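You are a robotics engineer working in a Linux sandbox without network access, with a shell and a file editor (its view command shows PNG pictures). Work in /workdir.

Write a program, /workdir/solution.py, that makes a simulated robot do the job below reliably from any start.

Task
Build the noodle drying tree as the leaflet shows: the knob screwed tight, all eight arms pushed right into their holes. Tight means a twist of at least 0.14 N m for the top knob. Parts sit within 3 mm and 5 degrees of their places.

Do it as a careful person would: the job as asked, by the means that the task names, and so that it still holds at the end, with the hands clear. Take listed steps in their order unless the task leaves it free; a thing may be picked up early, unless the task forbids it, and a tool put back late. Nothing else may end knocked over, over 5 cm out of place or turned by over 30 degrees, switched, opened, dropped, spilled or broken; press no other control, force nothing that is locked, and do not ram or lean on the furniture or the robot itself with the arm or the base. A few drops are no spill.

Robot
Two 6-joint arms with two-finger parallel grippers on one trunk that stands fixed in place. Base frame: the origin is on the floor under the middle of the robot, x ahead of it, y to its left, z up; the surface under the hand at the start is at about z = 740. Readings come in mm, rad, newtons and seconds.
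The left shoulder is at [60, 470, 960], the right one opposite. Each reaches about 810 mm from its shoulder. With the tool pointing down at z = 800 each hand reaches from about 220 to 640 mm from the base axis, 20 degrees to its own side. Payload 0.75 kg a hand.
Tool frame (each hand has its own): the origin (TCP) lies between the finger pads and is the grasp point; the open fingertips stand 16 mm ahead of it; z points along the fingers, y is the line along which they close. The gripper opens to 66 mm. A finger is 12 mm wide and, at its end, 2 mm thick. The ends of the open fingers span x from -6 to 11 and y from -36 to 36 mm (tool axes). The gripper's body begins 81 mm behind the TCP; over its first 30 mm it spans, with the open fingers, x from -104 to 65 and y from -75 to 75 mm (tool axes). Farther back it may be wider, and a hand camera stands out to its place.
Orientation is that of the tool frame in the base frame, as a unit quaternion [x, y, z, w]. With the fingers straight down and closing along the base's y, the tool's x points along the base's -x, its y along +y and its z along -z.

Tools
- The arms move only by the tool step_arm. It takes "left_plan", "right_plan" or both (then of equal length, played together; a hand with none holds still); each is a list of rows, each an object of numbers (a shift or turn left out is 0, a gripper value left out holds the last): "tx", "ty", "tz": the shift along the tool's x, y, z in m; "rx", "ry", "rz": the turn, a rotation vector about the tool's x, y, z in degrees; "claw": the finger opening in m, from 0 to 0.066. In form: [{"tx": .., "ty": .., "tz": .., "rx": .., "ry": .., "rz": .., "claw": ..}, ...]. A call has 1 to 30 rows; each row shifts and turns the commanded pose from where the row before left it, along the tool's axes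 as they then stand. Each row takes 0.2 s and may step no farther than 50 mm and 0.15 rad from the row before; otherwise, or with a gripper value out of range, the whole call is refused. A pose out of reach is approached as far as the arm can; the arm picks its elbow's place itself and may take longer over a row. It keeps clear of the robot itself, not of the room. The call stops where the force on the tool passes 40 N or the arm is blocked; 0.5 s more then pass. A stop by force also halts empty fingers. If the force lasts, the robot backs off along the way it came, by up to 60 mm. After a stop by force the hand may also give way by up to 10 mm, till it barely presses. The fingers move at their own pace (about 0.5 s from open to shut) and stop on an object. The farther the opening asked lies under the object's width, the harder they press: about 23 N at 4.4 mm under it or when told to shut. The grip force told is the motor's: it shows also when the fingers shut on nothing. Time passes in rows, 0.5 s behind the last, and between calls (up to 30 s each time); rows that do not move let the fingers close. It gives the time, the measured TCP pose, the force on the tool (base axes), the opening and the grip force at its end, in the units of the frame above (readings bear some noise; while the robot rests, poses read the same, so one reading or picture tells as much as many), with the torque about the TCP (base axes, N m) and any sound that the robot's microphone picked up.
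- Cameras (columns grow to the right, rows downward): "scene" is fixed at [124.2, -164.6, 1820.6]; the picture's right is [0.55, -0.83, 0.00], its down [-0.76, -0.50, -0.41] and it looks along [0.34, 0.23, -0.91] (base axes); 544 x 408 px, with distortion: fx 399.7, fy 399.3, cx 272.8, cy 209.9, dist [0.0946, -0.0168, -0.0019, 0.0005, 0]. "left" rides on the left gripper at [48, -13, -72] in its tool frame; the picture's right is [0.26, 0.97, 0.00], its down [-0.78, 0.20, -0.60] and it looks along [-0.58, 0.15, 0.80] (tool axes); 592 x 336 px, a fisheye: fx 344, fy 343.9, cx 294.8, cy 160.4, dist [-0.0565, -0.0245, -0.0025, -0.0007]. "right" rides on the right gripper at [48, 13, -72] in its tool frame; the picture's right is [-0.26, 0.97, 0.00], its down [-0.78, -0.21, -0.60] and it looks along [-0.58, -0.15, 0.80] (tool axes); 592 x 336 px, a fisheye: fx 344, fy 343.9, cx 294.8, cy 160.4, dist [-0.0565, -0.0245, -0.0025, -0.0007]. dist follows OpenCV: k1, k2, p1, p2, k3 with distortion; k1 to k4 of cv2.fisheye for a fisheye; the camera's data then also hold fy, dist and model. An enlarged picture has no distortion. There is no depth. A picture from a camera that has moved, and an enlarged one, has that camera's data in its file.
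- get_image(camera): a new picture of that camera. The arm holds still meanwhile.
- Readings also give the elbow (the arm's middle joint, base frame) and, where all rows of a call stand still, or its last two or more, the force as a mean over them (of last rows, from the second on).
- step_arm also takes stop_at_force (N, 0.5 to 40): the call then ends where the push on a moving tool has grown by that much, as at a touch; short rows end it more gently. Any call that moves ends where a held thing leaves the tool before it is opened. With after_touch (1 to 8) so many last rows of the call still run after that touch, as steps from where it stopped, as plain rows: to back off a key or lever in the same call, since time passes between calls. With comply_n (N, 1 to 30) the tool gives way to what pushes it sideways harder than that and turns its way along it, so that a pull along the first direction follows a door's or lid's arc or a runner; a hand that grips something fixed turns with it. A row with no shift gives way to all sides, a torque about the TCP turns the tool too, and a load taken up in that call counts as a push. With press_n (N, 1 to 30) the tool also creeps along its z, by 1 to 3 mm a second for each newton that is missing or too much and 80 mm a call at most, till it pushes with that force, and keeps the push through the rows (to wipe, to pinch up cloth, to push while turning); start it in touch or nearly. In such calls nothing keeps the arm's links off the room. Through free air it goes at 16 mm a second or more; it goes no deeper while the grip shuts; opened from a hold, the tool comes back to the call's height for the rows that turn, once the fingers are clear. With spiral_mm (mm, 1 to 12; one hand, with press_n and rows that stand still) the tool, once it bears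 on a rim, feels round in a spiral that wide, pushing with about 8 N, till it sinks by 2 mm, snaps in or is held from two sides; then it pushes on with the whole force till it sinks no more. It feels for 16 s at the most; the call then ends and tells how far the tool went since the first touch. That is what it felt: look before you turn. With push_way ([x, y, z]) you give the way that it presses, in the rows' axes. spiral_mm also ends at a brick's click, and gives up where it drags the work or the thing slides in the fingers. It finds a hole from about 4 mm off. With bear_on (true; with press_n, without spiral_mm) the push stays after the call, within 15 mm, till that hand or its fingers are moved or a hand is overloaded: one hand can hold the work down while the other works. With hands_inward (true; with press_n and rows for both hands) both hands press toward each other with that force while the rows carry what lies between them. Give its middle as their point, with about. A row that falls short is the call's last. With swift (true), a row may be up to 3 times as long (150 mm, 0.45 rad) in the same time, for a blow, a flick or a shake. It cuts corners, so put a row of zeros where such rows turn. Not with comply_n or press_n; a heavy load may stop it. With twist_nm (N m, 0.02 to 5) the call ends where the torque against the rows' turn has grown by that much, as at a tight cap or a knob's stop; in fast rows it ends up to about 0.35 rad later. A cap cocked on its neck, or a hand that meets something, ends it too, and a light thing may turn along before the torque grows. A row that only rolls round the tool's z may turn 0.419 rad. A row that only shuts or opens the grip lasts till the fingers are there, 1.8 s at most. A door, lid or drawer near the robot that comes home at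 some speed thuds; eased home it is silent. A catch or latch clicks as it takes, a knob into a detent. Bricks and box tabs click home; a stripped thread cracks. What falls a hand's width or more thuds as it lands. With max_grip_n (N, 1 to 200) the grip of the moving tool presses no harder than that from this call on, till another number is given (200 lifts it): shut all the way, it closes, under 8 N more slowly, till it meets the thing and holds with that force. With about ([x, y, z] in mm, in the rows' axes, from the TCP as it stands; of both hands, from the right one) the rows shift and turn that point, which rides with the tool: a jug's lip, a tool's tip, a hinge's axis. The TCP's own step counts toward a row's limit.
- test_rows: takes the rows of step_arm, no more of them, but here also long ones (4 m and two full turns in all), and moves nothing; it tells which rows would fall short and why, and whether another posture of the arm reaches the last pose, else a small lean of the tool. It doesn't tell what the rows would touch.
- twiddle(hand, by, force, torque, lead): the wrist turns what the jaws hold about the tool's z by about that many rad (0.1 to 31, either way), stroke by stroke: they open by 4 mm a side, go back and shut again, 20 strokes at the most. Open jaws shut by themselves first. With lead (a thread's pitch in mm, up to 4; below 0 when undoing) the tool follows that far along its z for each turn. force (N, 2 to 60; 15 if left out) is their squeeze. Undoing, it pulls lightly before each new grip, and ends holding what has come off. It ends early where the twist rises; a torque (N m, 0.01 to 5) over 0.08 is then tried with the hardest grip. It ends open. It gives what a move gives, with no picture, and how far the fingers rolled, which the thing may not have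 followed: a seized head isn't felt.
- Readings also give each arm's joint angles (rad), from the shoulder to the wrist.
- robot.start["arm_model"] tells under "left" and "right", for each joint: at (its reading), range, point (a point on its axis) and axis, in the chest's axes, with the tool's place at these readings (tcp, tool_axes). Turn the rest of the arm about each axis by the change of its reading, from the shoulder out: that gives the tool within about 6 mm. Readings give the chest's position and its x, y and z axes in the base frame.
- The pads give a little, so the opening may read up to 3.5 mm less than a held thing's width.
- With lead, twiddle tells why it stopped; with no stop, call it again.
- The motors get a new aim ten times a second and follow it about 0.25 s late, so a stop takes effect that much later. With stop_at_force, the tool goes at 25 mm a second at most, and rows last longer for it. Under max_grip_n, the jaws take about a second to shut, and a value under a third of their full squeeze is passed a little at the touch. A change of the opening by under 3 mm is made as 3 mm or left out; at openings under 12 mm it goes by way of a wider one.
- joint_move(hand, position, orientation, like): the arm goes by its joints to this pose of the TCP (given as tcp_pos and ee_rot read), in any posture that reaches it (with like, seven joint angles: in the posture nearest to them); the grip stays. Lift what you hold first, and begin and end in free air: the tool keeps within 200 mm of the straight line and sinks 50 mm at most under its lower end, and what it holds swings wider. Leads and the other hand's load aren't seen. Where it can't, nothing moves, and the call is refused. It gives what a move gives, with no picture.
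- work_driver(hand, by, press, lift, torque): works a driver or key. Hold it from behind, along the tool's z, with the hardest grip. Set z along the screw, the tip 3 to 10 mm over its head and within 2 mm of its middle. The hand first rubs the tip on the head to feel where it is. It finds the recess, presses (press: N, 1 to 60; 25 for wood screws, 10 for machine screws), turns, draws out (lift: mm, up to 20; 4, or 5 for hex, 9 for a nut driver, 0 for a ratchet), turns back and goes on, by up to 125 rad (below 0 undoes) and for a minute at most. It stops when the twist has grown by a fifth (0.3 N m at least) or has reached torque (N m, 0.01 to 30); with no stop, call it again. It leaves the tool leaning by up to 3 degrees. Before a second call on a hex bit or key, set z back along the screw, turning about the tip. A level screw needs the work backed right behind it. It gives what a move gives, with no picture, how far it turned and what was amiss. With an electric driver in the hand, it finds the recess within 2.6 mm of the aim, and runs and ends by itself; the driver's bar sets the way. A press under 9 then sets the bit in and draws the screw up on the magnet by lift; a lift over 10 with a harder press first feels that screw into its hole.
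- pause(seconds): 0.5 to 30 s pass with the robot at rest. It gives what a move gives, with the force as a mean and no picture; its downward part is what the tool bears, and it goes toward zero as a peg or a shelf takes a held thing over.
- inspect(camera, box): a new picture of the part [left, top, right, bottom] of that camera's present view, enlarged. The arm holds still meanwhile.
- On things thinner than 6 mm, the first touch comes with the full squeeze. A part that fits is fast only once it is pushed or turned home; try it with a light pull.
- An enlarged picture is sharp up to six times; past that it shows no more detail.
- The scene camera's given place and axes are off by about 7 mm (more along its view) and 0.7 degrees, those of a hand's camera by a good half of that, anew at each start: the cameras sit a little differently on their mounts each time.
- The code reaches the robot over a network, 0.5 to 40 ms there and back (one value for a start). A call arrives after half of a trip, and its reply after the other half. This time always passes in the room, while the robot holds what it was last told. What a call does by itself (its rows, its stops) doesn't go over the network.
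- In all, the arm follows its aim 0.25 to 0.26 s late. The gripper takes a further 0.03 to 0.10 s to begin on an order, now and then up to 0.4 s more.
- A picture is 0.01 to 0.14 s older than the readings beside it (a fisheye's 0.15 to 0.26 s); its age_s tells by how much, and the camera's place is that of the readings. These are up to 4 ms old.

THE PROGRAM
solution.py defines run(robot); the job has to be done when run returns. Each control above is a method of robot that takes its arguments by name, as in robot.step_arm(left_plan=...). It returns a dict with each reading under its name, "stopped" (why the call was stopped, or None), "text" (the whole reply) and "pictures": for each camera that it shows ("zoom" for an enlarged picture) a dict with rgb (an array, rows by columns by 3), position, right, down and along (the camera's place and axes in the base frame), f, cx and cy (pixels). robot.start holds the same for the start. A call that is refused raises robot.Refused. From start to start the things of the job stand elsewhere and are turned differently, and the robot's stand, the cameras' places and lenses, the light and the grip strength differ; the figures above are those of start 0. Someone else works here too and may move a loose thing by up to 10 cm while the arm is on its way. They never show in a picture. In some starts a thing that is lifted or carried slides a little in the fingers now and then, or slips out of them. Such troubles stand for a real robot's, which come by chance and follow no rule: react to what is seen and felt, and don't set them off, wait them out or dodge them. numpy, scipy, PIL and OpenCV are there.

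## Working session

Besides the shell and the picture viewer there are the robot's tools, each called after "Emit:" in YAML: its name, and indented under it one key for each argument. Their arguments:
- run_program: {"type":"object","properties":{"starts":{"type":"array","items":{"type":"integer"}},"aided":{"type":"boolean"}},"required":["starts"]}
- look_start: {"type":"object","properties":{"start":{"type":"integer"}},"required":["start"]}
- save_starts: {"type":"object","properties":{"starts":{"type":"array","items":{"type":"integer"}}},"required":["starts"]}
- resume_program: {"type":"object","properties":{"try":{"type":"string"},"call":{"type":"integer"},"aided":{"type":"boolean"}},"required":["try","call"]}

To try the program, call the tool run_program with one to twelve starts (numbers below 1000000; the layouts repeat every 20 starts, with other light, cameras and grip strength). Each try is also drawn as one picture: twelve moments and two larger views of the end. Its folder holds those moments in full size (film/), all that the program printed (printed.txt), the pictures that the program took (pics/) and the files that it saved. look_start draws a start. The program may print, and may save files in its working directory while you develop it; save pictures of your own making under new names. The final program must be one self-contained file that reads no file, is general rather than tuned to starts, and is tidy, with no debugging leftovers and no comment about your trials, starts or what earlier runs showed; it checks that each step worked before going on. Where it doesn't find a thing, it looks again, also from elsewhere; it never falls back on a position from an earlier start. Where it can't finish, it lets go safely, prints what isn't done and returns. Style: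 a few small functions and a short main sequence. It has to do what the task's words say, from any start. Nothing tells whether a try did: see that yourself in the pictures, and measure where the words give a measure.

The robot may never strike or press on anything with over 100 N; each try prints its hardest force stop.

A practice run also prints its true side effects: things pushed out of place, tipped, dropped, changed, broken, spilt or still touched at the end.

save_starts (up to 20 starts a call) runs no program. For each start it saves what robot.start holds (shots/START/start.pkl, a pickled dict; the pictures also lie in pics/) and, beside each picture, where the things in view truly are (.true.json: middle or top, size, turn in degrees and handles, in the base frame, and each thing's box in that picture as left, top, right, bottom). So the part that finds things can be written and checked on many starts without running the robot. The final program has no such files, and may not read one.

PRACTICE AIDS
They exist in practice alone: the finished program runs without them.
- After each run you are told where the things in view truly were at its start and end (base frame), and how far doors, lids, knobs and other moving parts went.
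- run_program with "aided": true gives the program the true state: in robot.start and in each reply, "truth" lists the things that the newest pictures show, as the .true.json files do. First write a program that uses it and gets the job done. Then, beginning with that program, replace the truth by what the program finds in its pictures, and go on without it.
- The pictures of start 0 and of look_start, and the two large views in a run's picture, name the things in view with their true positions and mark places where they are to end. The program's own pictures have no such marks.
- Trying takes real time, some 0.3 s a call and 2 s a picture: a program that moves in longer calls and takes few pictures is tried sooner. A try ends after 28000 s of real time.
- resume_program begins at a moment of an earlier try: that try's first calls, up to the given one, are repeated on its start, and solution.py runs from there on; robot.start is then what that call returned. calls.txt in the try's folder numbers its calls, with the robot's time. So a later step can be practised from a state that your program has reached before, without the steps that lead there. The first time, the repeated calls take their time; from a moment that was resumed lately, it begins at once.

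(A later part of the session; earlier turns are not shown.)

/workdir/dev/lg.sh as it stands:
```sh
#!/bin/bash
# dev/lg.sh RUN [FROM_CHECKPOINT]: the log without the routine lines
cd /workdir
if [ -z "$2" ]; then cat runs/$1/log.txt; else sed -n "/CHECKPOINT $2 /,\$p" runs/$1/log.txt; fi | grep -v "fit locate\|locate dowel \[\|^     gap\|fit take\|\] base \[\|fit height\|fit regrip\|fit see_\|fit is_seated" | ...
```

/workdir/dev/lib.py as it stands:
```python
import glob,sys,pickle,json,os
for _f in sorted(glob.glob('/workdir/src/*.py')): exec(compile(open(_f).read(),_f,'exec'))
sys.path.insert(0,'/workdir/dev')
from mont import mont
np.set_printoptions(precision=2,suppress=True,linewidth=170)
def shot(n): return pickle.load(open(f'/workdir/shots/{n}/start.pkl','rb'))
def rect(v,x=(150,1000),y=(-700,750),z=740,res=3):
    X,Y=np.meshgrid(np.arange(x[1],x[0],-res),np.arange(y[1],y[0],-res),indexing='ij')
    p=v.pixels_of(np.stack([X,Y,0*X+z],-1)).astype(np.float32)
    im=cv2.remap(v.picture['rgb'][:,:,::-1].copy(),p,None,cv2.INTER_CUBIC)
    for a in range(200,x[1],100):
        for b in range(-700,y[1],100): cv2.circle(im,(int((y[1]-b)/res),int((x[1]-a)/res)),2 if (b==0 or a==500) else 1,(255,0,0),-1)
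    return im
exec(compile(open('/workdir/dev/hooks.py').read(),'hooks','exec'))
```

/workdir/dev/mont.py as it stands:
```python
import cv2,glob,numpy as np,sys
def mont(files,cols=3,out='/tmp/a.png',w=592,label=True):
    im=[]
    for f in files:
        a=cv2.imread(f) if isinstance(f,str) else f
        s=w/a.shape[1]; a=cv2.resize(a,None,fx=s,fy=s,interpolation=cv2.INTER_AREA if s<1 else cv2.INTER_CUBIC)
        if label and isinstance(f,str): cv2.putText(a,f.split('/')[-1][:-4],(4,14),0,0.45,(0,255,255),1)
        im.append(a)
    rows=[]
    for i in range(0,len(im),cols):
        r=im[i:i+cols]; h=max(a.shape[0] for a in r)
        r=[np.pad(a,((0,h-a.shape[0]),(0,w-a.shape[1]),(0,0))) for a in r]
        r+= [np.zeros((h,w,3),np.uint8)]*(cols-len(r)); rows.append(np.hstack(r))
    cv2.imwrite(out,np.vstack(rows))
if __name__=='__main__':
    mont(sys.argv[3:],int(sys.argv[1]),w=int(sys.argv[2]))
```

```bash
cd /workdir; cat runs/050_start31/printed.txt | head -30; W=200 dev/lg.sh 050_start31 8 | tail -60; cat dev/r1.py; cat dev/z1.py
```

```text
Stopped: it did not work out in many tries. Not done: knob, arm, arm, arm, arm, arm, arm, arm, arm, last check of the arms.
CHECKPOINT 8 at call 577 t=1020 cpu=63
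[590 t1042 c67] locate knob [368.51 183.34 762.97] z[ 0. -0.  1.] yaw -0.0  | TRUE knob [367.0, 182.0, 762.0] y47.0 t0 [748.0, 777.0]
[590 t1042 c67] take knob left lean 0 h 10 open 46 at [368.51 183.34 762.97]
       fit sight base 0.56 d [ 0.08 -0.11 -0.56] [-0.   -0.   -0.77] | knob 0.44 d [ 0.44  0.09 -0.18] [ 0. -0. -0.]
Trying again: the knob is not seen between the fingers.
     at counted>mount>seat_part>screw_down>regrip
Trying again: no place for the left camera.
     at counted>mount>is_seated>see_on_post>watch
Trying again: no place for the left camera.
     at counted>mount>is_seated>see_on_post>watch
Trying again: no place for the left camera.
     at counted>mount>is_seated>see_on_post>watch
Trying again: no place for the left camera.
     at counted>mount>is_seated>see_on_post>watch
Trying again: no place for the left camera.
     at counted>mount>is_seated>see_on_post>watch
Trying again: no place for the left camera.
     at counted>mount>is_seated>see_on_post>watch
Trying again: no place for the left camera.
     at counted>mount>is_seated>see_on_post>watch
Trying again: no place for the left camera.
     at counted>mount>is_seated>see_on_post>watch
Trying again: no place for the left camera.
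     at counted>mount>is_seated>see_on_post>watch
Trying again: no place for the left camera.
     at counted>mount>is_seated>see_on_post>watch
Trying again: no place for the left camera.
     at counted>mount>is_seated>see_on_post>watch
Trying again: no place for the left camera.
     at counted>mount>is_seated>see_on_post>watch
Trying again: no place for the left camera.
     at counted>mount>is_seated>see_on_post>watch
Trying again: no place for the left camera.
     at counted>mount>is_seated>see_on_post>watch
Stopped: it did not work out in many tries. Not done: knob, arm, arm, arm, arm, arm, arm, arm, arm, last check of the arms.
# helpers for looking at a finished run
exec(open('/workdir/dev/lib.py').read())
from PIL import Image
def cp(run, name):
    shop = load(f'/workdir/runs/{run}/cp_{name}.pkl'); SHOP[:] = [shop]; return shop
def pictures(run):
    calls = [int(l.split()[0]) for l in open(f'/workdir/runs/{run}/calls.txt') if l.split()[-1] in ('inspect', 'get_image')]
    files = sorted((f for f in glob.glob(f'/workdir/runs/{run}/pics/*.json') if 'true' not in f and not os.path.basename(f).startswith('000')), key=lambda f: int(os.path.basename(f).split('_')[0]))
    return dict(zip(calls[-len(files):], files))
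def view(run, n, shop):
    f = pictures(run)[n]; pic = json.load(open(f)); pic['rgb'] = np.array(Image.open(f[:-4] + 'png').convert('RGB')); v = View(pic)
    meta = f'/workdir/runs/{run}/views/{n:04d}.pkl'
    if os.path.exists(meta):
        m = load(meta); v.arm = getattr(shop, m['side']); v.angles, v.gap, v.beside = m['angles'], m['gap'], m['beside']; v.then = m['things']
    else:
        L = []
        with open(f'/workdir/runs/{run}/leads.pkl', 'rb') as fh:
            try:
                while True: L.append(pickle.load(fh))
            except EOFError: pass
        last = [l for l in L if l['n'] < n][-1]; a = v.arm = getattr(shop, last['side'])
        v.angles = min(a.postures(a.mount @ pose(-a.shoulder) @ v.told @ inv(a.told_camera)), key=lambda q: norm(q - last['q'])); v.gap = 25; v.beside = []
    v.poses = {t: t.T @ inv(t.place) for t in shop.things}
    return placed(v)
def pmap(f, items):
    import multiprocessing as mp
    cv2.setNumThreads(1)
    with mp.Pool(2) as p:
        for r in p.imap(f, items): print(r, flush=True)
def up(im, k=1): return cv2.resize(np.ascontiguousarray(im.transpose(1,0,2)[::-1,::-1]),None,fx=k,fy=k,interpolation=cv2.INTER_CUBIC)
def planim(P): return up((cv2.cvtColor(P.colours/LAB_WEIGHTS,cv2.COLOR_Lab2BGR)*255).astype(np.uint8))
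def grey(m): return up(np.repeat(np.uint8(np.clip(m,0,1)*255)[...,None],3,2))
_PICS = {}
def view2(run, n, shop):
    """The view taken at my call count n, matched by its camera data."""
    if run not in _PICS: _PICS[run] = [(f, json.load(open(f))) for f in sorted(glob.glob(f'/workdir/runs/{run}/pics/*.json')) if 'true' not in f]
    m = load(f'/workdir/runs/{run}/views/{n:04d}.pkl')
    hits = [(f, p) for f, p in _PICS[run] if 'position' in p and norm(np.subtract(p['position'], m['position'])) < 0.02 and abs(p['f'] - m['f']) < 0.02]
    hits.sort(key=lambda h: int(os.path.basename(h[0]).split('_')[0]))
    earlier = sum(1 for k in range(n - 40, n) if os.path.exists(g := f'/workdir/runs/{run}/views/{k:04d}.pkl') and (o := load(g))['position'] == m['position'] and o['f'] == m['f'])
    f, pic = hits[min(earlier, len(hits) - 1)]; pic = dict(pic); pic['rgb'] = np.array(Image.open(f[:-4] + 'png').convert('RGB')); v = View(pic)
    v.arm = getattr(shop, m['side']); v.angles, v.gap, v.beside, v.then = m['angles'], m['gap'], m['beside'], m['things']
    v.poses = {t: t.T @ inv(t.place) for t in shop.things}
    return placed(v)
def as_then(shop, v):
    """Put the things where they were believed to be when the view was taken."""
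    for t, (k, T) in zip(shop.things, v.then):
        assert t.kind == k
    order = sorted(zip(shop.things, v.then), key=lambda p: sum(p[0].rides_on(o) for o in shop.things))
    for t, (k, T) in order:
        if isinstance(t.carrier, Arm): t.carrier = None
        t.T = T

# ======== logging of a whole run
def _now(shop): return f'[{shop.robot.n} t{shop.left.readings["time_s"]:.0f} c{time.process_time():.0f}]'
def _truth(shop, kinds, near=None):
    out = ''
    for t in shop.robot.last_truth or []:
        k = NAMES.get(t['name'], t['name'])
        if k in kinds and (near is None or k != 'dowel' or norm(np.array(t['centre']) - near) < 30):
            out += f" | TRUE {k} {t['centre']} y{t['yaw']} t{t['tilt']} {t['foot_top_z']}"
    return out
def _wrap(name, before=None, after=None):
    f = globals()[name]
    def g(*a, **k):
        if before: before(*a, **k)
        r = f(*a, **k)
        if after: after(r, *a, **k)
        return r
    globals()[name] = g
_wrap('take', lambda shop, arm, part, grip, op: print(_now(shop), f'take {part.kind} {arm.side} lean {np.degrees(np.arccos(-grip[2,2])):.0f} h {grip[2,3]:.0f} open {op:.0f} at {part.at}'),
      lambda r, shop, arm, part, grip, op: print(f'     gap {arm.gap} miss {gs(gap_to(part.place, inv(grip)))}'))
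_wrap('locate', None, lambda r, shop, part: print(_now(shop), 'locate', part.kind, ps(r.T) if r else None, _truth(shop, [part.kind], part.at)))
_wrap('locate_base', None, lambda r, shop: print(_now(shop), 'base', ps(shop['base'].T), _truth(shop, ['base'])))
_wrap('work_spot', None, lambda r, shop: print('     spot', r[0], [t.kind for t in r[1]]))
_wrap('sweep', lambda shop, c: print(_now(shop), 'sweep', c))
_wrap('put_down', lambda shop, arm, part, seats: print(_now(shop), 'put down', part.kind))
_wrap('screw_down', None, lambda r, shop, arm, knob: print('     screwed', arm.reading('moment'), arm.T[:3, 3]))
def _radii(shop, T=None):
    T = T or shop.robot._r.get_image(camera='scene').get('truth', []); g = {t['name']: np.array(t['centre']) for t in T}; out = []
    for t in T:
        c = np.array(t['centre']); hub = 'dark hub' if c[2] < 915 else 'red hub'
        if t['name'] == 'dowel arm' and 860 < c[2] < 975 and hub in g:
            d = c - g[hub]; out.append((hub[0], round(bearing(d) / DEG), round(float(norm(d[:2])) - 82, 1)))
    return ' '.join(f'{h}{a}:{r}' for h, a, r in sorted(out))
def _true_dowel(shop, part, seat):
    T = shop.robot.last_truth or []; hub = [t for t in T if t['name'] == seat.anchor.kind]
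    ds = [t for t in T if t['name'] == 'dowel arm' and norm(np.array(t['centre']) - part.at) < 25]
    if not hub or not ds: return ''
    d = np.array(ds[0]['centre']) - hub[0]['centre']
    return f"TRUE h {norm(d[:2]) - 82:.1f} dz {d[2]} hub {hub[0]['centre']} y{hub[0]['yaw']} dowel y{ds[0]['yaw']} t{ds[0]['tilt']}"
def _tilt(shop): return f'tilt {np.degrees(shop["post"].axis[:2])}'
def _fresh(shop):
    if AIDED[0]: shop.robot.last_truth = shop.robot._r.get_image(camera='scene').get('truth', [])
def _hs(r, shop, part, seat, view):
    if FRESH: _fresh(shop)
    print(_now(shop), f'  height {r:.1f} off {(inv(seat.T) @ part.T)[:2, 3]} {_tilt(shop)}', _true_dowel(shop, part, seat), _radii(shop, shop.robot.last_truth) if FRESH else '')
FRESH = False
_wrap('height_seen', None, _hs)
_pressing_pose = pressing_pose
def pressing_pose(shop, arm, *a):
    T, q = _pressing_pose(shop, arm, *a); arm.press_at = T
    print(_now(shop), f'  press {arm.side} lean {np.degrees(np.arccos(-T[2,2])):.0f} aside {np.degrees(wrap(bearing(T[:3,2]) - bearing(T[:3,3] - arm.shoulder))):.0f} strain {strain(q):.2f}')
    return T, q
_play = Arm.play
def play(arm, rows, **o):
    T = arm.T; _play(arm, rows, **o)
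    if o.get('bear_on'): arm.pressed = arm.T; print(f'     pressed: before {gap_to(arm.press_at, T)[:3]} after {gap_to(arm.press_at, arm.T)[:3]} F {arm.reading("ft_force")}')
Arm.play = play
_wrap('wiggle', lambda arm, part, seat, h: print(f'     wiggle from {seat.height(part):.1f}'))
_wrap('push_home', lambda shop, part, seat: print(_now(shop), f'push home from {seat.height(part):.1f}'))
_wrap('come_up', lambda shop, arm, part, grip, op: traceback.extract_stack()[-3].name != 'take' and print(_now(shop), f'  come up {part.kind} {arm.side} lean {np.degrees(np.arccos(-grip[2,2])):.0f} h {grip[2,3]:.0f}'))
_wrap('is_seated', None, lambda r, shop, part, seat: print(_now(shop), 'seated', part.kind, r, (inv(seat.T) @ part.T)[:3, 3],
      _true_dowel(shop, part, seat) + ' ALL ' + (_radii(shop) if AIDED[0] else '') if part.kind == 'dowel' else _truth(shop, [part.kind, 'post'], part.at)))
_measure = measure
def measure(shop, views, part, *a, **k):
    caller = traceback.extract_stack()[-2].name
    if caller == 'see_in_hub': dump((shop, views, part, shop.robot.last_truth), f'sea_{shop.robot.n}.pkl')
    return _measure(shop, views, part, *a, **k)
AIDED = [False]
_wrap('recover', lambda shop, *a: print('     at', '>'.join(f.name for f in traceback.extract_tb(sys.exc_info()[2])[1:] if f.name != 'g')))
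import sys
_refine = Workshop.refine
def refine(shop, views, loose, shaky=(), reach=6.0):
    before = {t: t.T for t in loose}
    r = _refine(shop, views, loose, shaky, reach)
    caller = [f.name for f in traceback.extract_stack() if f.name not in ('g', 'refine', 'agreement')]
    if caller[-2:] == ['measure'] * 2: caller.pop()
    if caller[-1] == 'measure' or caller[-2] in ('take', 'locate', 'locate_base', 'regrip') or caller[-1] in ('steadying', 'push_home'):
        if caller[-1] in ('steadying', 'push_home'): caller.append('')
        ts = list(loose); ts = [ts[0]] + ts[1:][-1:] if len(ts) < 3 or ts[-1].kind not in PLAY or isinstance(ts[-1].carrier, Arm) else [ts[0], ts[-1]]
        print('       fit', caller[-2], ' | '.join(f'{t.kind} {r[t]:.2f} d {gs(gap_to(before[t], t.T))}' for t in ts))
        dbg(shop, views, list(loose), '_' + caller[-2])
    return r
Workshop.refine = refine
_persist = persist
RESUME = None
def persist(shop, step, *seat, **k):
    shop.step_no = getattr(shop, 'step_no', 0) + 1
    if shop.step_no <= getattr(shop, 'skip', 0): return True
    def counted(shop, *seat):
        shop.sub_no = getattr(shop, 'sub_no', 0) + 1
        shop.step_no -= 1; shop.n_calls = shop.robot.n; dump(shop, f'cp_c{shop.robot.n}.pkl'); shop.step_no += 1
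        return step(shop, *seat)
    r = _persist(shop, counted, *seat, **k)
    if step is survey: print('survey', [(t.kind, t.at.round().tolist()) for t in shop.things if t.kind != 'dowel'], 'edge', shop.table_edge)
    checkpoint(shop, shop.step_no)
    if shop.step_no >= STOP_AFTER: raise Hopeless('enough')
    return r
STOP_AFTER = 99
_Workshop_init = Workshop.__init__
def _init(self, robot):
    if RESUME:
        old = resume(robot, *RESUME); self.__dict__ = old.__dict__; self.skip, self.step_no = old.step_no, 0
        for t in self.things: t.attempts = getattr(t, 'attempts', 0); t.taken_from = getattr(t, 'taken_from', None)
    else: _Workshop_init(self, Counted(robot))
    SHOP[:] = [self]; AIDED[0] = 'truth' in robot.start or bool(RESUME)
Workshop.__init__ = _init
_spot = spot
def spot(shop, views, kind, poses, least):
    if traceback.extract_stack()[-2].name == 'locate':
        poses = list(poses); dump((shop, views, kind, poses), f'loc_{shop.robot.n}.pkl')
    return _spot(shop, views, kind, poses, least)
_follow = Arm.follow
def follow(arm, path, learn=0.0):
    q0 = arm.q
    try: _follow(arm, path, learn)
    finally:
        names = [f.name for f in traceback.extract_stack() if f.name not in ('g', 'follow')]
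        g = gap_to(arm.forward(path[-1]), arm.T)
        with open('leads.pkl', 'ab') as f: pickle.dump(dict(n=arm.robot.n, side=arm.side, names=names[-3:], q0=q0 - arm.offset, path=np.array(path) - arm.offset, command=arm.command, q=arm.q - arm.offset, learn=learn, load=SHOP[0].load(arm) is not None), f)
        with open('moves.txt', 'a') as f:
            print(arm.robot.n, arm.side[0], '>'.join(names[-3:]), f'len {norm(gap_to(arm.forward(q0), arm.forward(path[-1]))[:3]):.1f} miss {g[:3].round(1)} {norm(g[3:]) / DEG:.1f} dq {((arm.q - path[-1]) / DEG).round(2)} F {arm.reading("ft_force")} gap {arm.gap}', file=f)
Arm.follow = follow
_set_gap = Arm.set_gap
def set_gap(arm, gap, **o):
    T = arm.T; _set_gap(arm, gap, **o)
    with open('moves.txt', 'a') as f: print(arm.robot.n, arm.side[0], f'set_gap {gap:.0f} -> {arm.gap} moved {gap_to(T, arm.T)[:3].round(1)} F {arm.reading("ft_force")}', file=f)
Arm.set_gap = set_gap
_roll = Arm.roll
def roll(arm, to, step=0.4, **o):
    T = arm.T; r = _roll(arm, to, step, **o)
    with open('moves.txt', 'a') as f: print(arm.robot.n, arm.side[0], f'roll {to:.2f} -> {arm.q[5]:.2f} {r} moved {gap_to(T, arm.T)[:3].round(1)} F {arm.reading("ft_force")} M {arm.reading("moment")}', file=f)
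    return r
Arm.roll = roll
_look = Workshop.look
def look(shop, arm, points=None):
    v = _look(shop, arm, points); os.makedirs('views', exist_ok=True)
    dump(dict(side=arm.side, angles=v.angles, gap=v.gap, beside=v.beside, position=list(v.picture['position']), f=v.picture['f'],
              things=[(t.kind, t.T) for t in shop.things]), f'views/{shop.robot.n:04d}.pkl')
    return v
Workshop.look = look
import builtins
def print(*a, file=None, **k):
    if file: return builtins.print(*a, file=file, **k)
    with open('log.txt', 'a') as f: builtins.print(*a, file=f, **k)
    if str(a[0]).startswith('Stopped'): builtins.print(*a)
```

```bash
cd /workdir; cat dev/hooks.py dev/guard.py; cat dev/dry.py
```

```text
# ======== development hooks (never part of the final program)
import pickle, time, os, traceback
np.set_printoptions(precision=2, suppress=True, linewidth=170)
NAMES = {'weighted tree base': 'base', 'square post': 'post', 'thick washer': 'washer', 'top knob': 'knob', 'dowel arm': 'dowel'}
class Counted:
    def __init__(self, robot, n=0):
        self._r, self.n, self.start, self.Refused, self.last_truth = robot, n, robot.start, robot.Refused, robot.start.get('truth')
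    def __getattr__(self, name):
        f = getattr(self._r, name)
        def g(**kw):
            self.n += 1
            r = f(**kw)
            if r.get('truth'): self.last_truth = r['truth']
            return r
        return g
SHOP = []
View.__getstate__ = lambda v: {k: x for k, x in v.__dict__.items() if k not in ('lab', 'clear')}
class _P(pickle.Pickler):
    def persistent_id(self, o):
        if isinstance(o, Counted): return 'robot'
        if isinstance(o, type) and o.__name__ in globals() and globals()[o.__name__] is o and o.__name__ in ('Workshop','Arm','Thing','View','Lens','Shape','Solid','Job','Seat'): return 'cls:' + o.__name__
        for k, v in SHAPES.items():
            if o is v: return 'shape:' + k
        if o is FOREARM_SHAPE: return 'g:FOREARM_SHAPE'
        for k in (1,-1):
            if o is FINGERS[k]: return 'e:FINGERS[%d]'%k
        for k in PALM:
            if o is PALM[k]: return 'e:PALM[%r]'%k
class _U(pickle.Unpickler):
    def persistent_load(self, pid):
        if pid == 'robot': return self.robot
        a, b = pid.split(':')
        return SHAPES[b] if a == 'shape' else eval(b) if a=='e' else globals()[b]
def dump(obj, name):
    with open(name, 'wb') as f: _P(f).dump(obj)
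def load(name, robot=None):
    with open(name, 'rb') as f:
        u = _U(f); u.robot = robot; return u.load()
def checkpoint(shop, name):
    shop.n_calls = shop.robot.n
    dump(shop, f'cp_{name}.pkl'); print(f'CHECKPOINT {name} at call {shop.robot.n} t={shop.left.readings["time_s"]:.0f} cpu={time.process_time():.0f}')
def resume(robot, run, name):
    robot = Counted(robot); shop = load(f'/workdir/runs/{run}/cp_{name}.pkl', robot); robot.n = shop.n_calls; SHOP[:] = [shop]
    return shop
def true_things(truth):
    out = []
    for t in truth:
        n = NAMES.get(t['name'], t['name']); a = np.radians(t['yaw']); c = np.array(t['centre'], float)
        if n not in SHAPES: continue
        if n == 'dowel': c[2] = 762.5; out.append(Thing(n, pose(c, yawed(a) @ turn([0, np.pi / 2, 0]))))
        elif n == 'post':
            out.append(Thing(n, pose(c, yawed(a + np.pi / 2) @ turn([0, np.pi / 2, 0]))))
            out.append(Thing('parts board', pose(c + yawed(a + np.pi / 2) @ [-3, -115, -21], yawed(a + np.pi / 2))))
        else:
            if n == 'washer': c[2] = t['foot_top_z'][0] + 4.5
            out.append(Thing(n, pose(c, yawed(a))))
    D = np.array([t.at for t in out if t.kind == 'dowel'])
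    if len(D) > 1:
        d = D[D[:, 1].argmax()] - D[D[:, 1].argmin()]
        out.append(Thing('dowel board', pose([*D.mean(0)[:2], 744], yawed(bearing(d) - np.pi / 2))))
    return out
def show_truth(shop, *kinds, look=True):
    T = shop.robot.get_image(camera='scene').get('truth', []) if look else shop.robot.last_truth or []
    for t in T:
        if NAMES.get(t['name'], t['name']) in kinds: print('   TRUTH', t['name'], t['centre'], 'yaw', t['yaw'], 'tilt', t['tilt'], t['foot_top_z'])
def draw(view, things, scale=1, color=(0, 255, 0)):
    im = cv2.resize(view.picture['rgb'][:, :, ::-1].copy(), None, fx=scale, fy=scale, interpolation=cv2.INTER_CUBIC)
    items = [(t.shape, inv(view.T) @ t.T) if isinstance(t, Thing) else t for t in things]
    for s, M in items:
        for u in (view.outline(s, M, [i for i in items if i[0] is not s or i[1] is not M], 6.0 / scale)[1] + 0.5) * scale - 0.5:
            cv2.circle(im, tuple((u * 16).round().astype(int)), 10, color, -1, cv2.LINE_AA, 4)
    return im
def dbg(shop, views, things, tag=''):
    os.makedirs('dbg', exist_ok=True)
    for k, v in enumerate(views): cv2.imwrite(f'dbg/{shop.robot.n:04d}_{k}{tag}.jpg', draw(v, things), [1, 90])
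def ps(T): return f'{T[:3,3]} z{T[:3,2]} yaw {np.degrees(bearing(T[:3,0])):.1f}'
def gs(g): return f'{g[:3]} {np.degrees(g[3:])}'
_run = run
def run(robot):
    try: _run(robot)
    except Exception:
        if SHOP: checkpoint(SHOP[0], 'crash')
        raise
# kinematic dry run of the build on the surveyed layouts
import os; os.environ['OPENBLAS_NUM_THREADS']='1'
exec(open('/workdir/dev/r1.py').read())
LOG=[]; V=int(os.environ.get('V',0))
def log(s):
    LOG.append(s)
    if V: sys.stdout.write(s+'\n')
_Q,_G=Arm.q,Arm.gap
def real(run,c):
    shop=load(f'/workdir/runs/{run}/cp_{c}.pkl'); SHOP[:]=[shop]
    shop.moves=shop.rows=shop.looks=shop.swings=shop.strokes=0; shop.check=True; shop.takes=[]
    for a in shop.left,shop.right: a._q=_Q.fget(a); a._gap=float(a.readings[a.side+'_finger_gap'])
    return shop
Arm.q=property(lambda a:a._q); Arm.gap=property(lambda a:a._gap)
def _follow(a,path,learn=1.0):
    shop=SHOP[0]; shop.moves+=1; shop.rows+=len(path)
    if len(path)>0 and shop.check:
        room=Room(shop,a,[t for t in shop.things if level_span(t.at,a.forward(path[-1])[:3,3])<80 and abs(t.at[2]-a.forward(path[-1])[2,3])<80 and t.kind in KIT or level_span(t.at,a.T[:3,3])<80 and abs(t.at[2]-a.T[2,3])<80 and t.kind in KIT])
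        c=min(room.clearance(q,a.gap) for q in list(path[::3])+[path[-1]])
        if c<0.5: log(f'!clear {a.side} {c:.1f} in {[f.name for f in traceback.extract_stack()[-5:-1]]}')
    a._q=path[-1]
Arm.follow=_follow
def _swing(a,q): a._q=q; SHOP[0].swings+=1
Arm.swing=_swing; Arm.relax=lambda a:None
def _roll(a,to,step=0.4,**o):
    a._q=np.r_[a._q[:5],to]; a.command=a._q
    if o: SHOP[0].strokes+=1; return SHOP[0].strokes>6
Arm.roll=_roll
def _gap(a,g,**o):
    if g==0 and traceback.extract_stack()[-2].name!='steadying':
        t=min((t for t in SHOP[0].things if t.kind in KIT),key=lambda t:t.shape.distance(apply(inv(t.T),[a.T[:3,3]+5*a.T[:3,2]])))
        g=WIDTHS[t.kind]-1.5
    a._gap=min(g,66)
Arm.set_gap=_gap; Arm.play=lambda a,rows,**o:None
_R=Arm.reading; Arm.reading=lambda a,n:np.array([0,0,0.3]) if n=='moment' else _R(a,n)
class FV: model=None
def tighten(arm,knob): return True
def likeliest(shop,views,part,poses,play,reach=6): part.T=poses[1 if part.kind=='dowel' else -1 if part.kind=='knob' and not part.carrier.kind=='x' and SHOP[0].strokes==0 else 0]; return 1
def _look(shop,arm,points=None):
    v=FV(); v.arm=arm; v.points=points; v.T=v.told=arm.T@arm.camera; shop.looks+=1
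    if points is not None: Lens(arm.picture).window(apply(inv(v.T),points))
    return v
Workshop.look=_look
Workshop.refine=lambda shop,views,loose,shaky=(),reach=6.0:{t:1.0 for t in loose}
def spot(shop,views,kind,poses,least):
    t=Thing(kind,poses[0]); shop.things.append(t); return t
def guesses(*a): return []
def survey(shop): return True
_take,_put,_hand,_ws=take,put_down,hand_over,work_spot
def take(shop,arm,part,grip,opening):
    log(f'take {part.kind} {arm.side} lean {np.degrees(np.arccos(-grip[2,2])):.0f} h {grip[2,3]:.0f} open {opening} cpu {time.process_time():.0f}'); shop.takes.append(arm.side[0]+part.kind[:2]); return _take(shop,arm,part,grip,opening)
def work_spot(shop):
    r=_ws(shop); s=r[0]+shop['base'].at; log(f'spot {shop["base"].at} -> {s} L {level_span(s,shop.left.shoulder):.0f} R {level_span(s,shop.right.shoulder):.0f} {[t.kind for t in r[1]]}'); return r
_pp=pressing_pose
def pressing_pose(shop,arm,*a):
    T,q=_pp(shop,arm,*a); shop.takes.append(f'({np.degrees(np.arccos(-T[2,2])):.0f}/{np.degrees(wrap(bearing(T[:3,2])-bearing(T[:3,3]-arm.shoulder))):.0f}/{strain(q):.1f})'); return T,q
_rec=recover
def recover(shop,*a):
    tb=traceback.extract_tb(sys.exc_info()[2]); log('!  at '+'>'.join(f.name for f in tb[1:]))
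    if os.environ.get('STOP'): raise Hopeless('stop')
    _rec(shop,*a)
_see=see_in_hub
def see_in_hub(shop,arm,dowel,seat):
    _see(shop,arm,dowel,seat); dowel.seen=getattr(dowel,'seen',0)+1
    if dowel.seen==2 and os.environ.get('REPAIR'): dowel.T=backed(dowel.T,-4)
def one(n):
    global print
    LOG.clear(); t0=time.process_time()
    shop=load(f'/tmp/sur{n}.pkl')[0]; SHOP[:]=[shop]
    shop.moves=shop.rows=shop.looks=shop.swings=shop.strokes=0; shop.check=True; shop.takes=[]
    for a in shop.left,shop.right: a._q=a.rest.copy(); a._gap=66.
    for t in shop.things: t.entered=False; t.attempts=0; t.taken_from=None
    D=np.mean([t.at for t in shop.all('dowel')],0)-shop['base'].at; th=load(f'/tmp/sur{n}.pkl')[5]; D-=np.mean([t.at for t in th if t.kind=='dowel'],0)-[t.at for t in th if t.kind=='base'][0]
    if norm(D)>8: LOG.append(f'!dowels off {D}')
    if n==17: shop['washer'].T=lifted(shop['washer'].T,7.7)
    if os.environ.get('PRE'): exec(os.environ['PRE'])
    _print=print; print=lambda *a,**k: (LOG.append('!'+str(a[0])), V and _print(*a,**k))
    try:
        for step in build(shop): log('done '+step)
        clear_hands(shop)
    except Exception as e:
        LOG.append('!!'+(repr(e) if isinstance(e,Hopeless) else traceback.format_exc()))
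    print=_print
    dump(shop,f'/tmp/dry{n}.pkl')
    import collections
    bad=collections.Counter(l for l in LOG if l[0]=='!')
    return f'{n}: cpu {time.process_time()-t0:.0f} moves {shop.moves} looks {shop.looks} swings {shop.swings} {" ".join(shop.takes)} last: {[l for l in LOG if l[:4]=="done"][-1:]}\n   '+[l for l in LOG+['spot'] if l[:4]=='spot'][0]+''.join(f'\n   {c}x {l}' for l,c in bad.items())
if __name__=='__main__': pmap(one,[int(a) for a in sys.argv[1:]] or range(20))
```

```bash
cd /workdir; grep -H "fit regrip" runs/05*/log.txt | cut -c1-160; ls runs/050_start31/dbg | tail -5; tail -30 runs/050_start31/moves.txt | cut -c1-200
```

```text
runs/050_start22/log.txt:       fit regrip knob 0.53 d [-0.39  1.35 -0.27] [-0.01 -0.04  0.  ]
runs/050_start22/log.txt:       fit regrip knob 0.57 d [-1.16  1.22  0.15] [-0.03 -0.06 -0.  ]
runs/050_start22/log.txt:       fit regrip knob 0.54 d [-1.69 -0.2   0.42] [-0.05  0.02 -0.03]
runs/050_start22/log.txt:       fit regrip knob 0.51 d [0.07 1.48 0.59] [-0.01  0.05 -0.03]
runs/050_start22/log.txt:       fit regrip knob 0.54 d [-0.49  0.51  0.36] [-0.02  0.02 -0.02]
runs/050_start22/log.txt:       fit regrip knob 0.53 d [-0.8   0.04  0.43] [ 0.02  0.05 -0.01]
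runs/050_start22/log.txt:       fit regrip knob 0.56 d [0.43 1.52 0.11] [-0.01  0.   -0.  ]
runs/050_start25/log.txt:       fit regrip knob 0.23 d [ 3.75 -1.68 -0.79] [-0.04  0.07 -0.05]
runs/050_start25/log.txt:       fit regrip knob 0.33 d [ 2.05 -0.63 -1.09] [-0.   -0.07  0.04]
runs/050_start25/log.txt:       fit regrip knob 0.38 d [ 0.91  0.17 -1.11] [ 0.01 -0.04  0.01]
runs/050_start25/log.txt:       fit regrip knob 0.48 d [ 1.57 -0.04 -0.74] [ 0.05 -0.05 -0.  ]
runs/050_start25/log.txt:       fit regrip knob 0.49 d [ 1.22 -0.95 -0.64] [ 0.05 -0.08  0.  ]
runs/050_start25/log.txt:       fit regrip knob 0.50 d [ 1.51 -0.55 -0.38] [ 0.08 -0.07 -0.01]
runs/050_start25/log.txt:       fit regrip knob 0.54 d [ 1.21 -1.24 -0.26] [ 0.1  -0.11  0.01]
runs/050_start25/log.txt:       fit regrip knob 0.54 d [ 1.99 -1.17  0.11] [ 0.15 -0.04 -0.06]
runs/050_start26/log.txt:       fit regrip knob 0.64 d [-0.81  2.18  0.39] [ 0.1   0.18 -0.15]
runs/050_start26/log.txt:       fit regrip knob 0.65 d [0.85 0.71 0.11] [ 0.07 -0.14  0.1 ]
runs/050_start26/log.txt:       fit regrip knob 0.63 d [1.01 0.1  0.08] [ 0.07 -0.16  0.08]
runs/050_start26/log.txt:       fit regrip knob 0.63 d [0.6  0.62 0.35] [ 0.08 -0.16  0.11]
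runs/050_start26/log.txt:       fit regrip knob 0.64 d [ 0.78 -0.21  0.32] [ 0.04 -0.15  0.08]
runs/050_start26/log.txt:       fit regrip knob 0.59 d [0.53 0.72 0.38] [ 0.08 -0.16  0.11]
runs/050_start26/log.txt:       fit regrip knob 0.57 d [0.93 0.86 0.4 ] [ 0.1  -0.18  0.13]
runs/050_start28/log.txt:       fit regrip knob 0.57 d [-0.42  0.99 -0.33] [ 0.04 -0.05 -0.02]
runs/050_start28/log.txt:       fit regrip knob 0.58 d [-0.32  0.25  0.03] [-0.03  0.02 -0.  ]
runs/050_start28/log.txt:       fit regrip knob 0.55 d [ 0.4   0.74 -0.18] [ 0.   -0.02 -0.  ]
runs/050_start28/log.txt:       fit regrip knob 0.58 d [0.3  0.1  0.07] [ 0.02 -0.03  0.01]
runs/050_start28/log.txt:       fit regrip knob 0.60 d [-0.19  0.99  0.08] [ 0.    0.02 -0.01]
runs/050_start28/log.txt:       fit regrip knob 0.58 d [-0.92  1.17  0.26] [0.11 0.09 0.05]
runs/050_start28/log.txt:       fit regrip knob 0.56 d [0.03 0.77 0.24] [0.07 0.08 0.  ]
runs/050_start29/log.txt:       fit regrip knob 0.62 d [-1.69  1.9   0.06] [0.1  0.03 0.03]
runs/050_start29/log.txt:       fit regrip knob 0.45 d [ 1.05  2.03 -1.15] [-0.03 -0.05  0.03]
runs/050_start29/log.txt:       fit regrip knob 0.54 d [ 0.77  1.14 -0.66] [-0.   -0.07  0.04]
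runs/050_start29/log.txt:       fit regrip knob 0.58 d [ 0.64  1.9  -0.5 ] [-0.03 -0.01 -0.  ]
runs/050_start29/log.txt:       fit regrip knob 0.59 d [ 0.03  1.25 -0.53] [ 0.02 -0.03  0.01]
runs/050_start29/log.txt:       fit regrip knob 0.62 d [-1.72 -0.77 -0.34] [-0.02 -0.03 -0.02]
runs/050_start29/log.txt:       fit regrip knob 0.62 d [ 0.38 -0.36 -0.11] [ 0.   -0.03 -0.  ]
runs/050_start30/log.txt:       fit regrip knob 0.64 d [ 1.25 -0.69 -0.25] [0.12 0.03 0.03]
runs/050_start30/log.txt:       fit regrip knob 0.61 d [ 1.52  0.56 -0.4 ] [ 0.17 -0.02 -0.05]
runs/050_start30/log.txt:       fit regrip knob 0.64 d [0.62 0.29 0.08] [ 0.08 -0.09  0.02]
runs/050_start30/log.txt:       fit regrip knob 0.64 d [ 1.64  1.67 -0.03] [ 0.14 -0.05 -0.02]
runs/050_start30/log.txt:       fit regrip knob 0.60 d [1.25 0.82 0.57] [ 0.17 -0.07 -0.05]
runs/050_start30/log.txt:       fit regrip knob 0.64 d [ 1.47 -0.33 -0.03] [ 0.18 -0.1  -0.07]
runs/050_start30/log.txt:       fit regrip knob 0.60 d [ 0.27 -0.33  0.13] [ 0.1  -0.11  0.02]
runs/050_start31/log.txt:       fit regrip knob 0.58 d [-1.74  0.78 -0.98] [-0.05 -0.07 -0.02]
runs/050_start31/log.txt:       fit regrip knob 0.20 d [-0.53  0.63 -1.25] [-0.08  0.11 -0.05]
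0620_0_sight.jpg
0620_1_sight.jpg
0620_2_sight.jpg
0634_0_regrip.jpg
0643_0_regrip.jpg
588 l locate>watch>travel len 164.9 miss [ 0.1 -0.5  3.2] 0.2 dq [ 0.02 -0.4  -0.12  0.08  0.33 -0.04] F [-4.3  8.  -2.2] gap 65.9
591 l set_gap 46 -> 46.1 moved [ 0.3 -0.7  0.2] F [-2.   4.3 -1.1]
593 l pick>take>travel len 85.3 miss [ 2.2 -1.   4.2] 0.6 dq [-0.11 -0.37 -0.34  0.    0.23  0.34] F [ 1.7 -1.2  0.4] gap 46.1
596 l pick>take>glide len 33.2 miss [ 1.7 -1.3  1.4] 0.4 dq [ 0.01 -0.07 -0.23 -0.13 -0.09  0.03] F [ 0.9 -0.7  4.8] gap 46.1
597 l pick>take>settle len 2.1 miss [-0.9  0.4  0.1] 0.2 dq [ 0.01 -0.04  0.05  0.1   0.19 -0.15] F [-3.7  2.7 -2.4] gap 46.1
598 l pick>take>settle len 0.9 miss [0.2 0.3 0.5] 0.3 dq [-0.01  0.02 -0.17 -0.12  0.33 -0.13] F [-0.7  1.6 -2.7] gap 46.1
599 l pick>take>glide len 25.0 miss [ 1.7 -1.2  2.7] 0.4 dq [ 0.02 -0.23 -0.26 -0.17  0.15 -0.06] F [ 2.1 -0.9  4.4] gap 46.1
600 l pick>take>settle len 6.1 miss [ 1.3 -0.9  1.1] 0.4 dq [ 0.03 -0.12 -0.06 -0.18 -0.23  0.1 ] F [-6.9  6.2  4.6] gap 46.1
601 l pick>take>settle len 1.9 miss [ 0.9 -1.4  1.1] 0.3 dq [-0.01  0.02 -0.33  0.19  0.2  -0.35] F [ 5.1 -4.8 -1.1] gap 46.1
602 l pick>take>settle len 2.0 miss [ 0.3 -0.5  0.4] 0.4 dq [ 0.05 -0.08  0.06 -0.06 -0.21  0.4 ] F [ 5.1 -3.3 -1.4] gap 46.1
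603 l set_gap 0 -> 28.8 moved [ 0.1  0.4 -0.1] F [ 5.6 -3.3  0.1]
604 l fetch>pick>glide len 50.0 miss [-0.3 -0.1  1.1] 0.3 dq [ 0.05 -0.25  0.17 -0.02 -0.11  0.28] F [ 0.2  0.2 -8.5] gap 28.8
606 l seat_part>carry>travel len 243.3 miss [ 1.1 -0.5 -0.6] 0.2 dq [-0.1   0.08 -0.01  0.07 -0.27 -0.09] F [-11.3  17.6  -6.6] gap 28.8
607 l seat_part>carry>glide len 3.6 miss [-0.2 -1.6  0.3] 0.1 dq [ 0.1   0.34 -0.65  0.02  0.25  0.09] F [ 13.7 -19.    5.9] gap 28.8
611 r sight>watch>travel len 521.6 miss [-0.3 -1.6  0.7] 0.6 dq [ 0.03 -0.5   0.44  0.46 -0.25 -0.17] F [-8.5 -3.8 -3.3] gap 65.9
616 r sight>watch>travel len 169.5 miss [-0.9 -1.8  2.4] 0.3 dq [ 0.05 -0.46 -0.08 -0.03  0.81  0.07] F [-5.  -7.9 -0.6] gap 65.9
621 l enter>close_in>settle len 4.7 miss [-0.3 -2.   4. ] 0.6 dq [ 0.15 -0.04 -0.69 -0.03  0.09  0.2 ] F [-0.4 -0.9  1. ] gap 28.8
622 l enter>close_in>settle len 4.5 miss [ 0.6  0.3 -1.6] 0.0 dq [-0.08 -0.02  0.35  0.02 -0.31 -0.03] F [  7.4 -11.7   5.3] gap 28.8
623 l seat_part>enter>glide len 1.7 miss [-0.5  1.3 -3.1] 0.6 dq [-0.02  0.14  0.36 -0.04  0.13 -0.04] F [ 6.2 -8.2 -2.9] gap 28.8
624 l enter>close_in>settle len 1.5 miss [ 0.1 -0.3  1.3] 0.1 dq [ 0.03  0.04 -0.31 -0.04  0.19  0.01] F [-7.6  9.6 -6.9] gap 28.8
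625 l enter>close_in>settle len 7.5 miss [ 0.4 -0.1  2.5] 0.6 dq [-0.05 -0.47  0.33  0.06 -0.45 -0.12] F [  6.4 -10.7   7.6] gap 28.8
628 r seat_part>park>travel len 596.7 miss [ 1.4 -0.8  0.8] 0.1 dq [-0.08  0.35 -0.41  0.02  0.12  0.02] F [ 6.  -3.7  1.7] gap 65.9
630 l roll -2.60 -> -2.60 None moved [-0.1 -0.1  2.4] F [-7.4 12.3 -4.9] M [-0.01  0.16  0.09]
631 l set_gap 46 -> 45.8 moved [ 0.3 -0.8 -1.4] F [-7.1 10.2 -6.9]
632 l roll 2.60 -> 2.58 None moved [-0.6 -0.5  0.9] F [-4.8  8.4 -4.8] M [-0.17 -0.09 -0.02]
635 l screw_down>regrip>settle len 4.0 miss [ 0.3 -0.2 -0.4] 0.1 dq [-0.02  0.01  0.06  0.01 -0.15 -0.03] F [ 5.5 -7.4  1.8] gap 45.8
637 l set_gap 0 -> 28.5 moved [ 0.3 -0.3  1.2] F [-8.  13.3 -1.2]
639 l roll -2.60 -> -2.60 None moved [ 0.4 -0.6 -2.5] F [ 5.9 -9.4  5.6] M [0.49 0.05 0.01]
640 l set_gap 46 -> 46.1 moved [ 0.   0.  -0.1] F [ 1.5 -2.7  0.1]
641 l roll 2.60 -> 2.57 None moved [-1.   0.8 -4.2] F [-3.6  4.2 -3.6] M [ 0.02 -0.11 -0.03]
```

```bash
cd /workdir; python3 dev/mont.py 2 800 runs/050_start31/dbg/0634_0_regrip.jpg runs/050_start31/dbg/0643_0_regrip.jpg $(ls runs/050_start25/dbg/*regrip.jpg | head -2) $(ls runs/050_start29/dbg/*regrip.jpg | head -2)
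```

```text
(no output)
```

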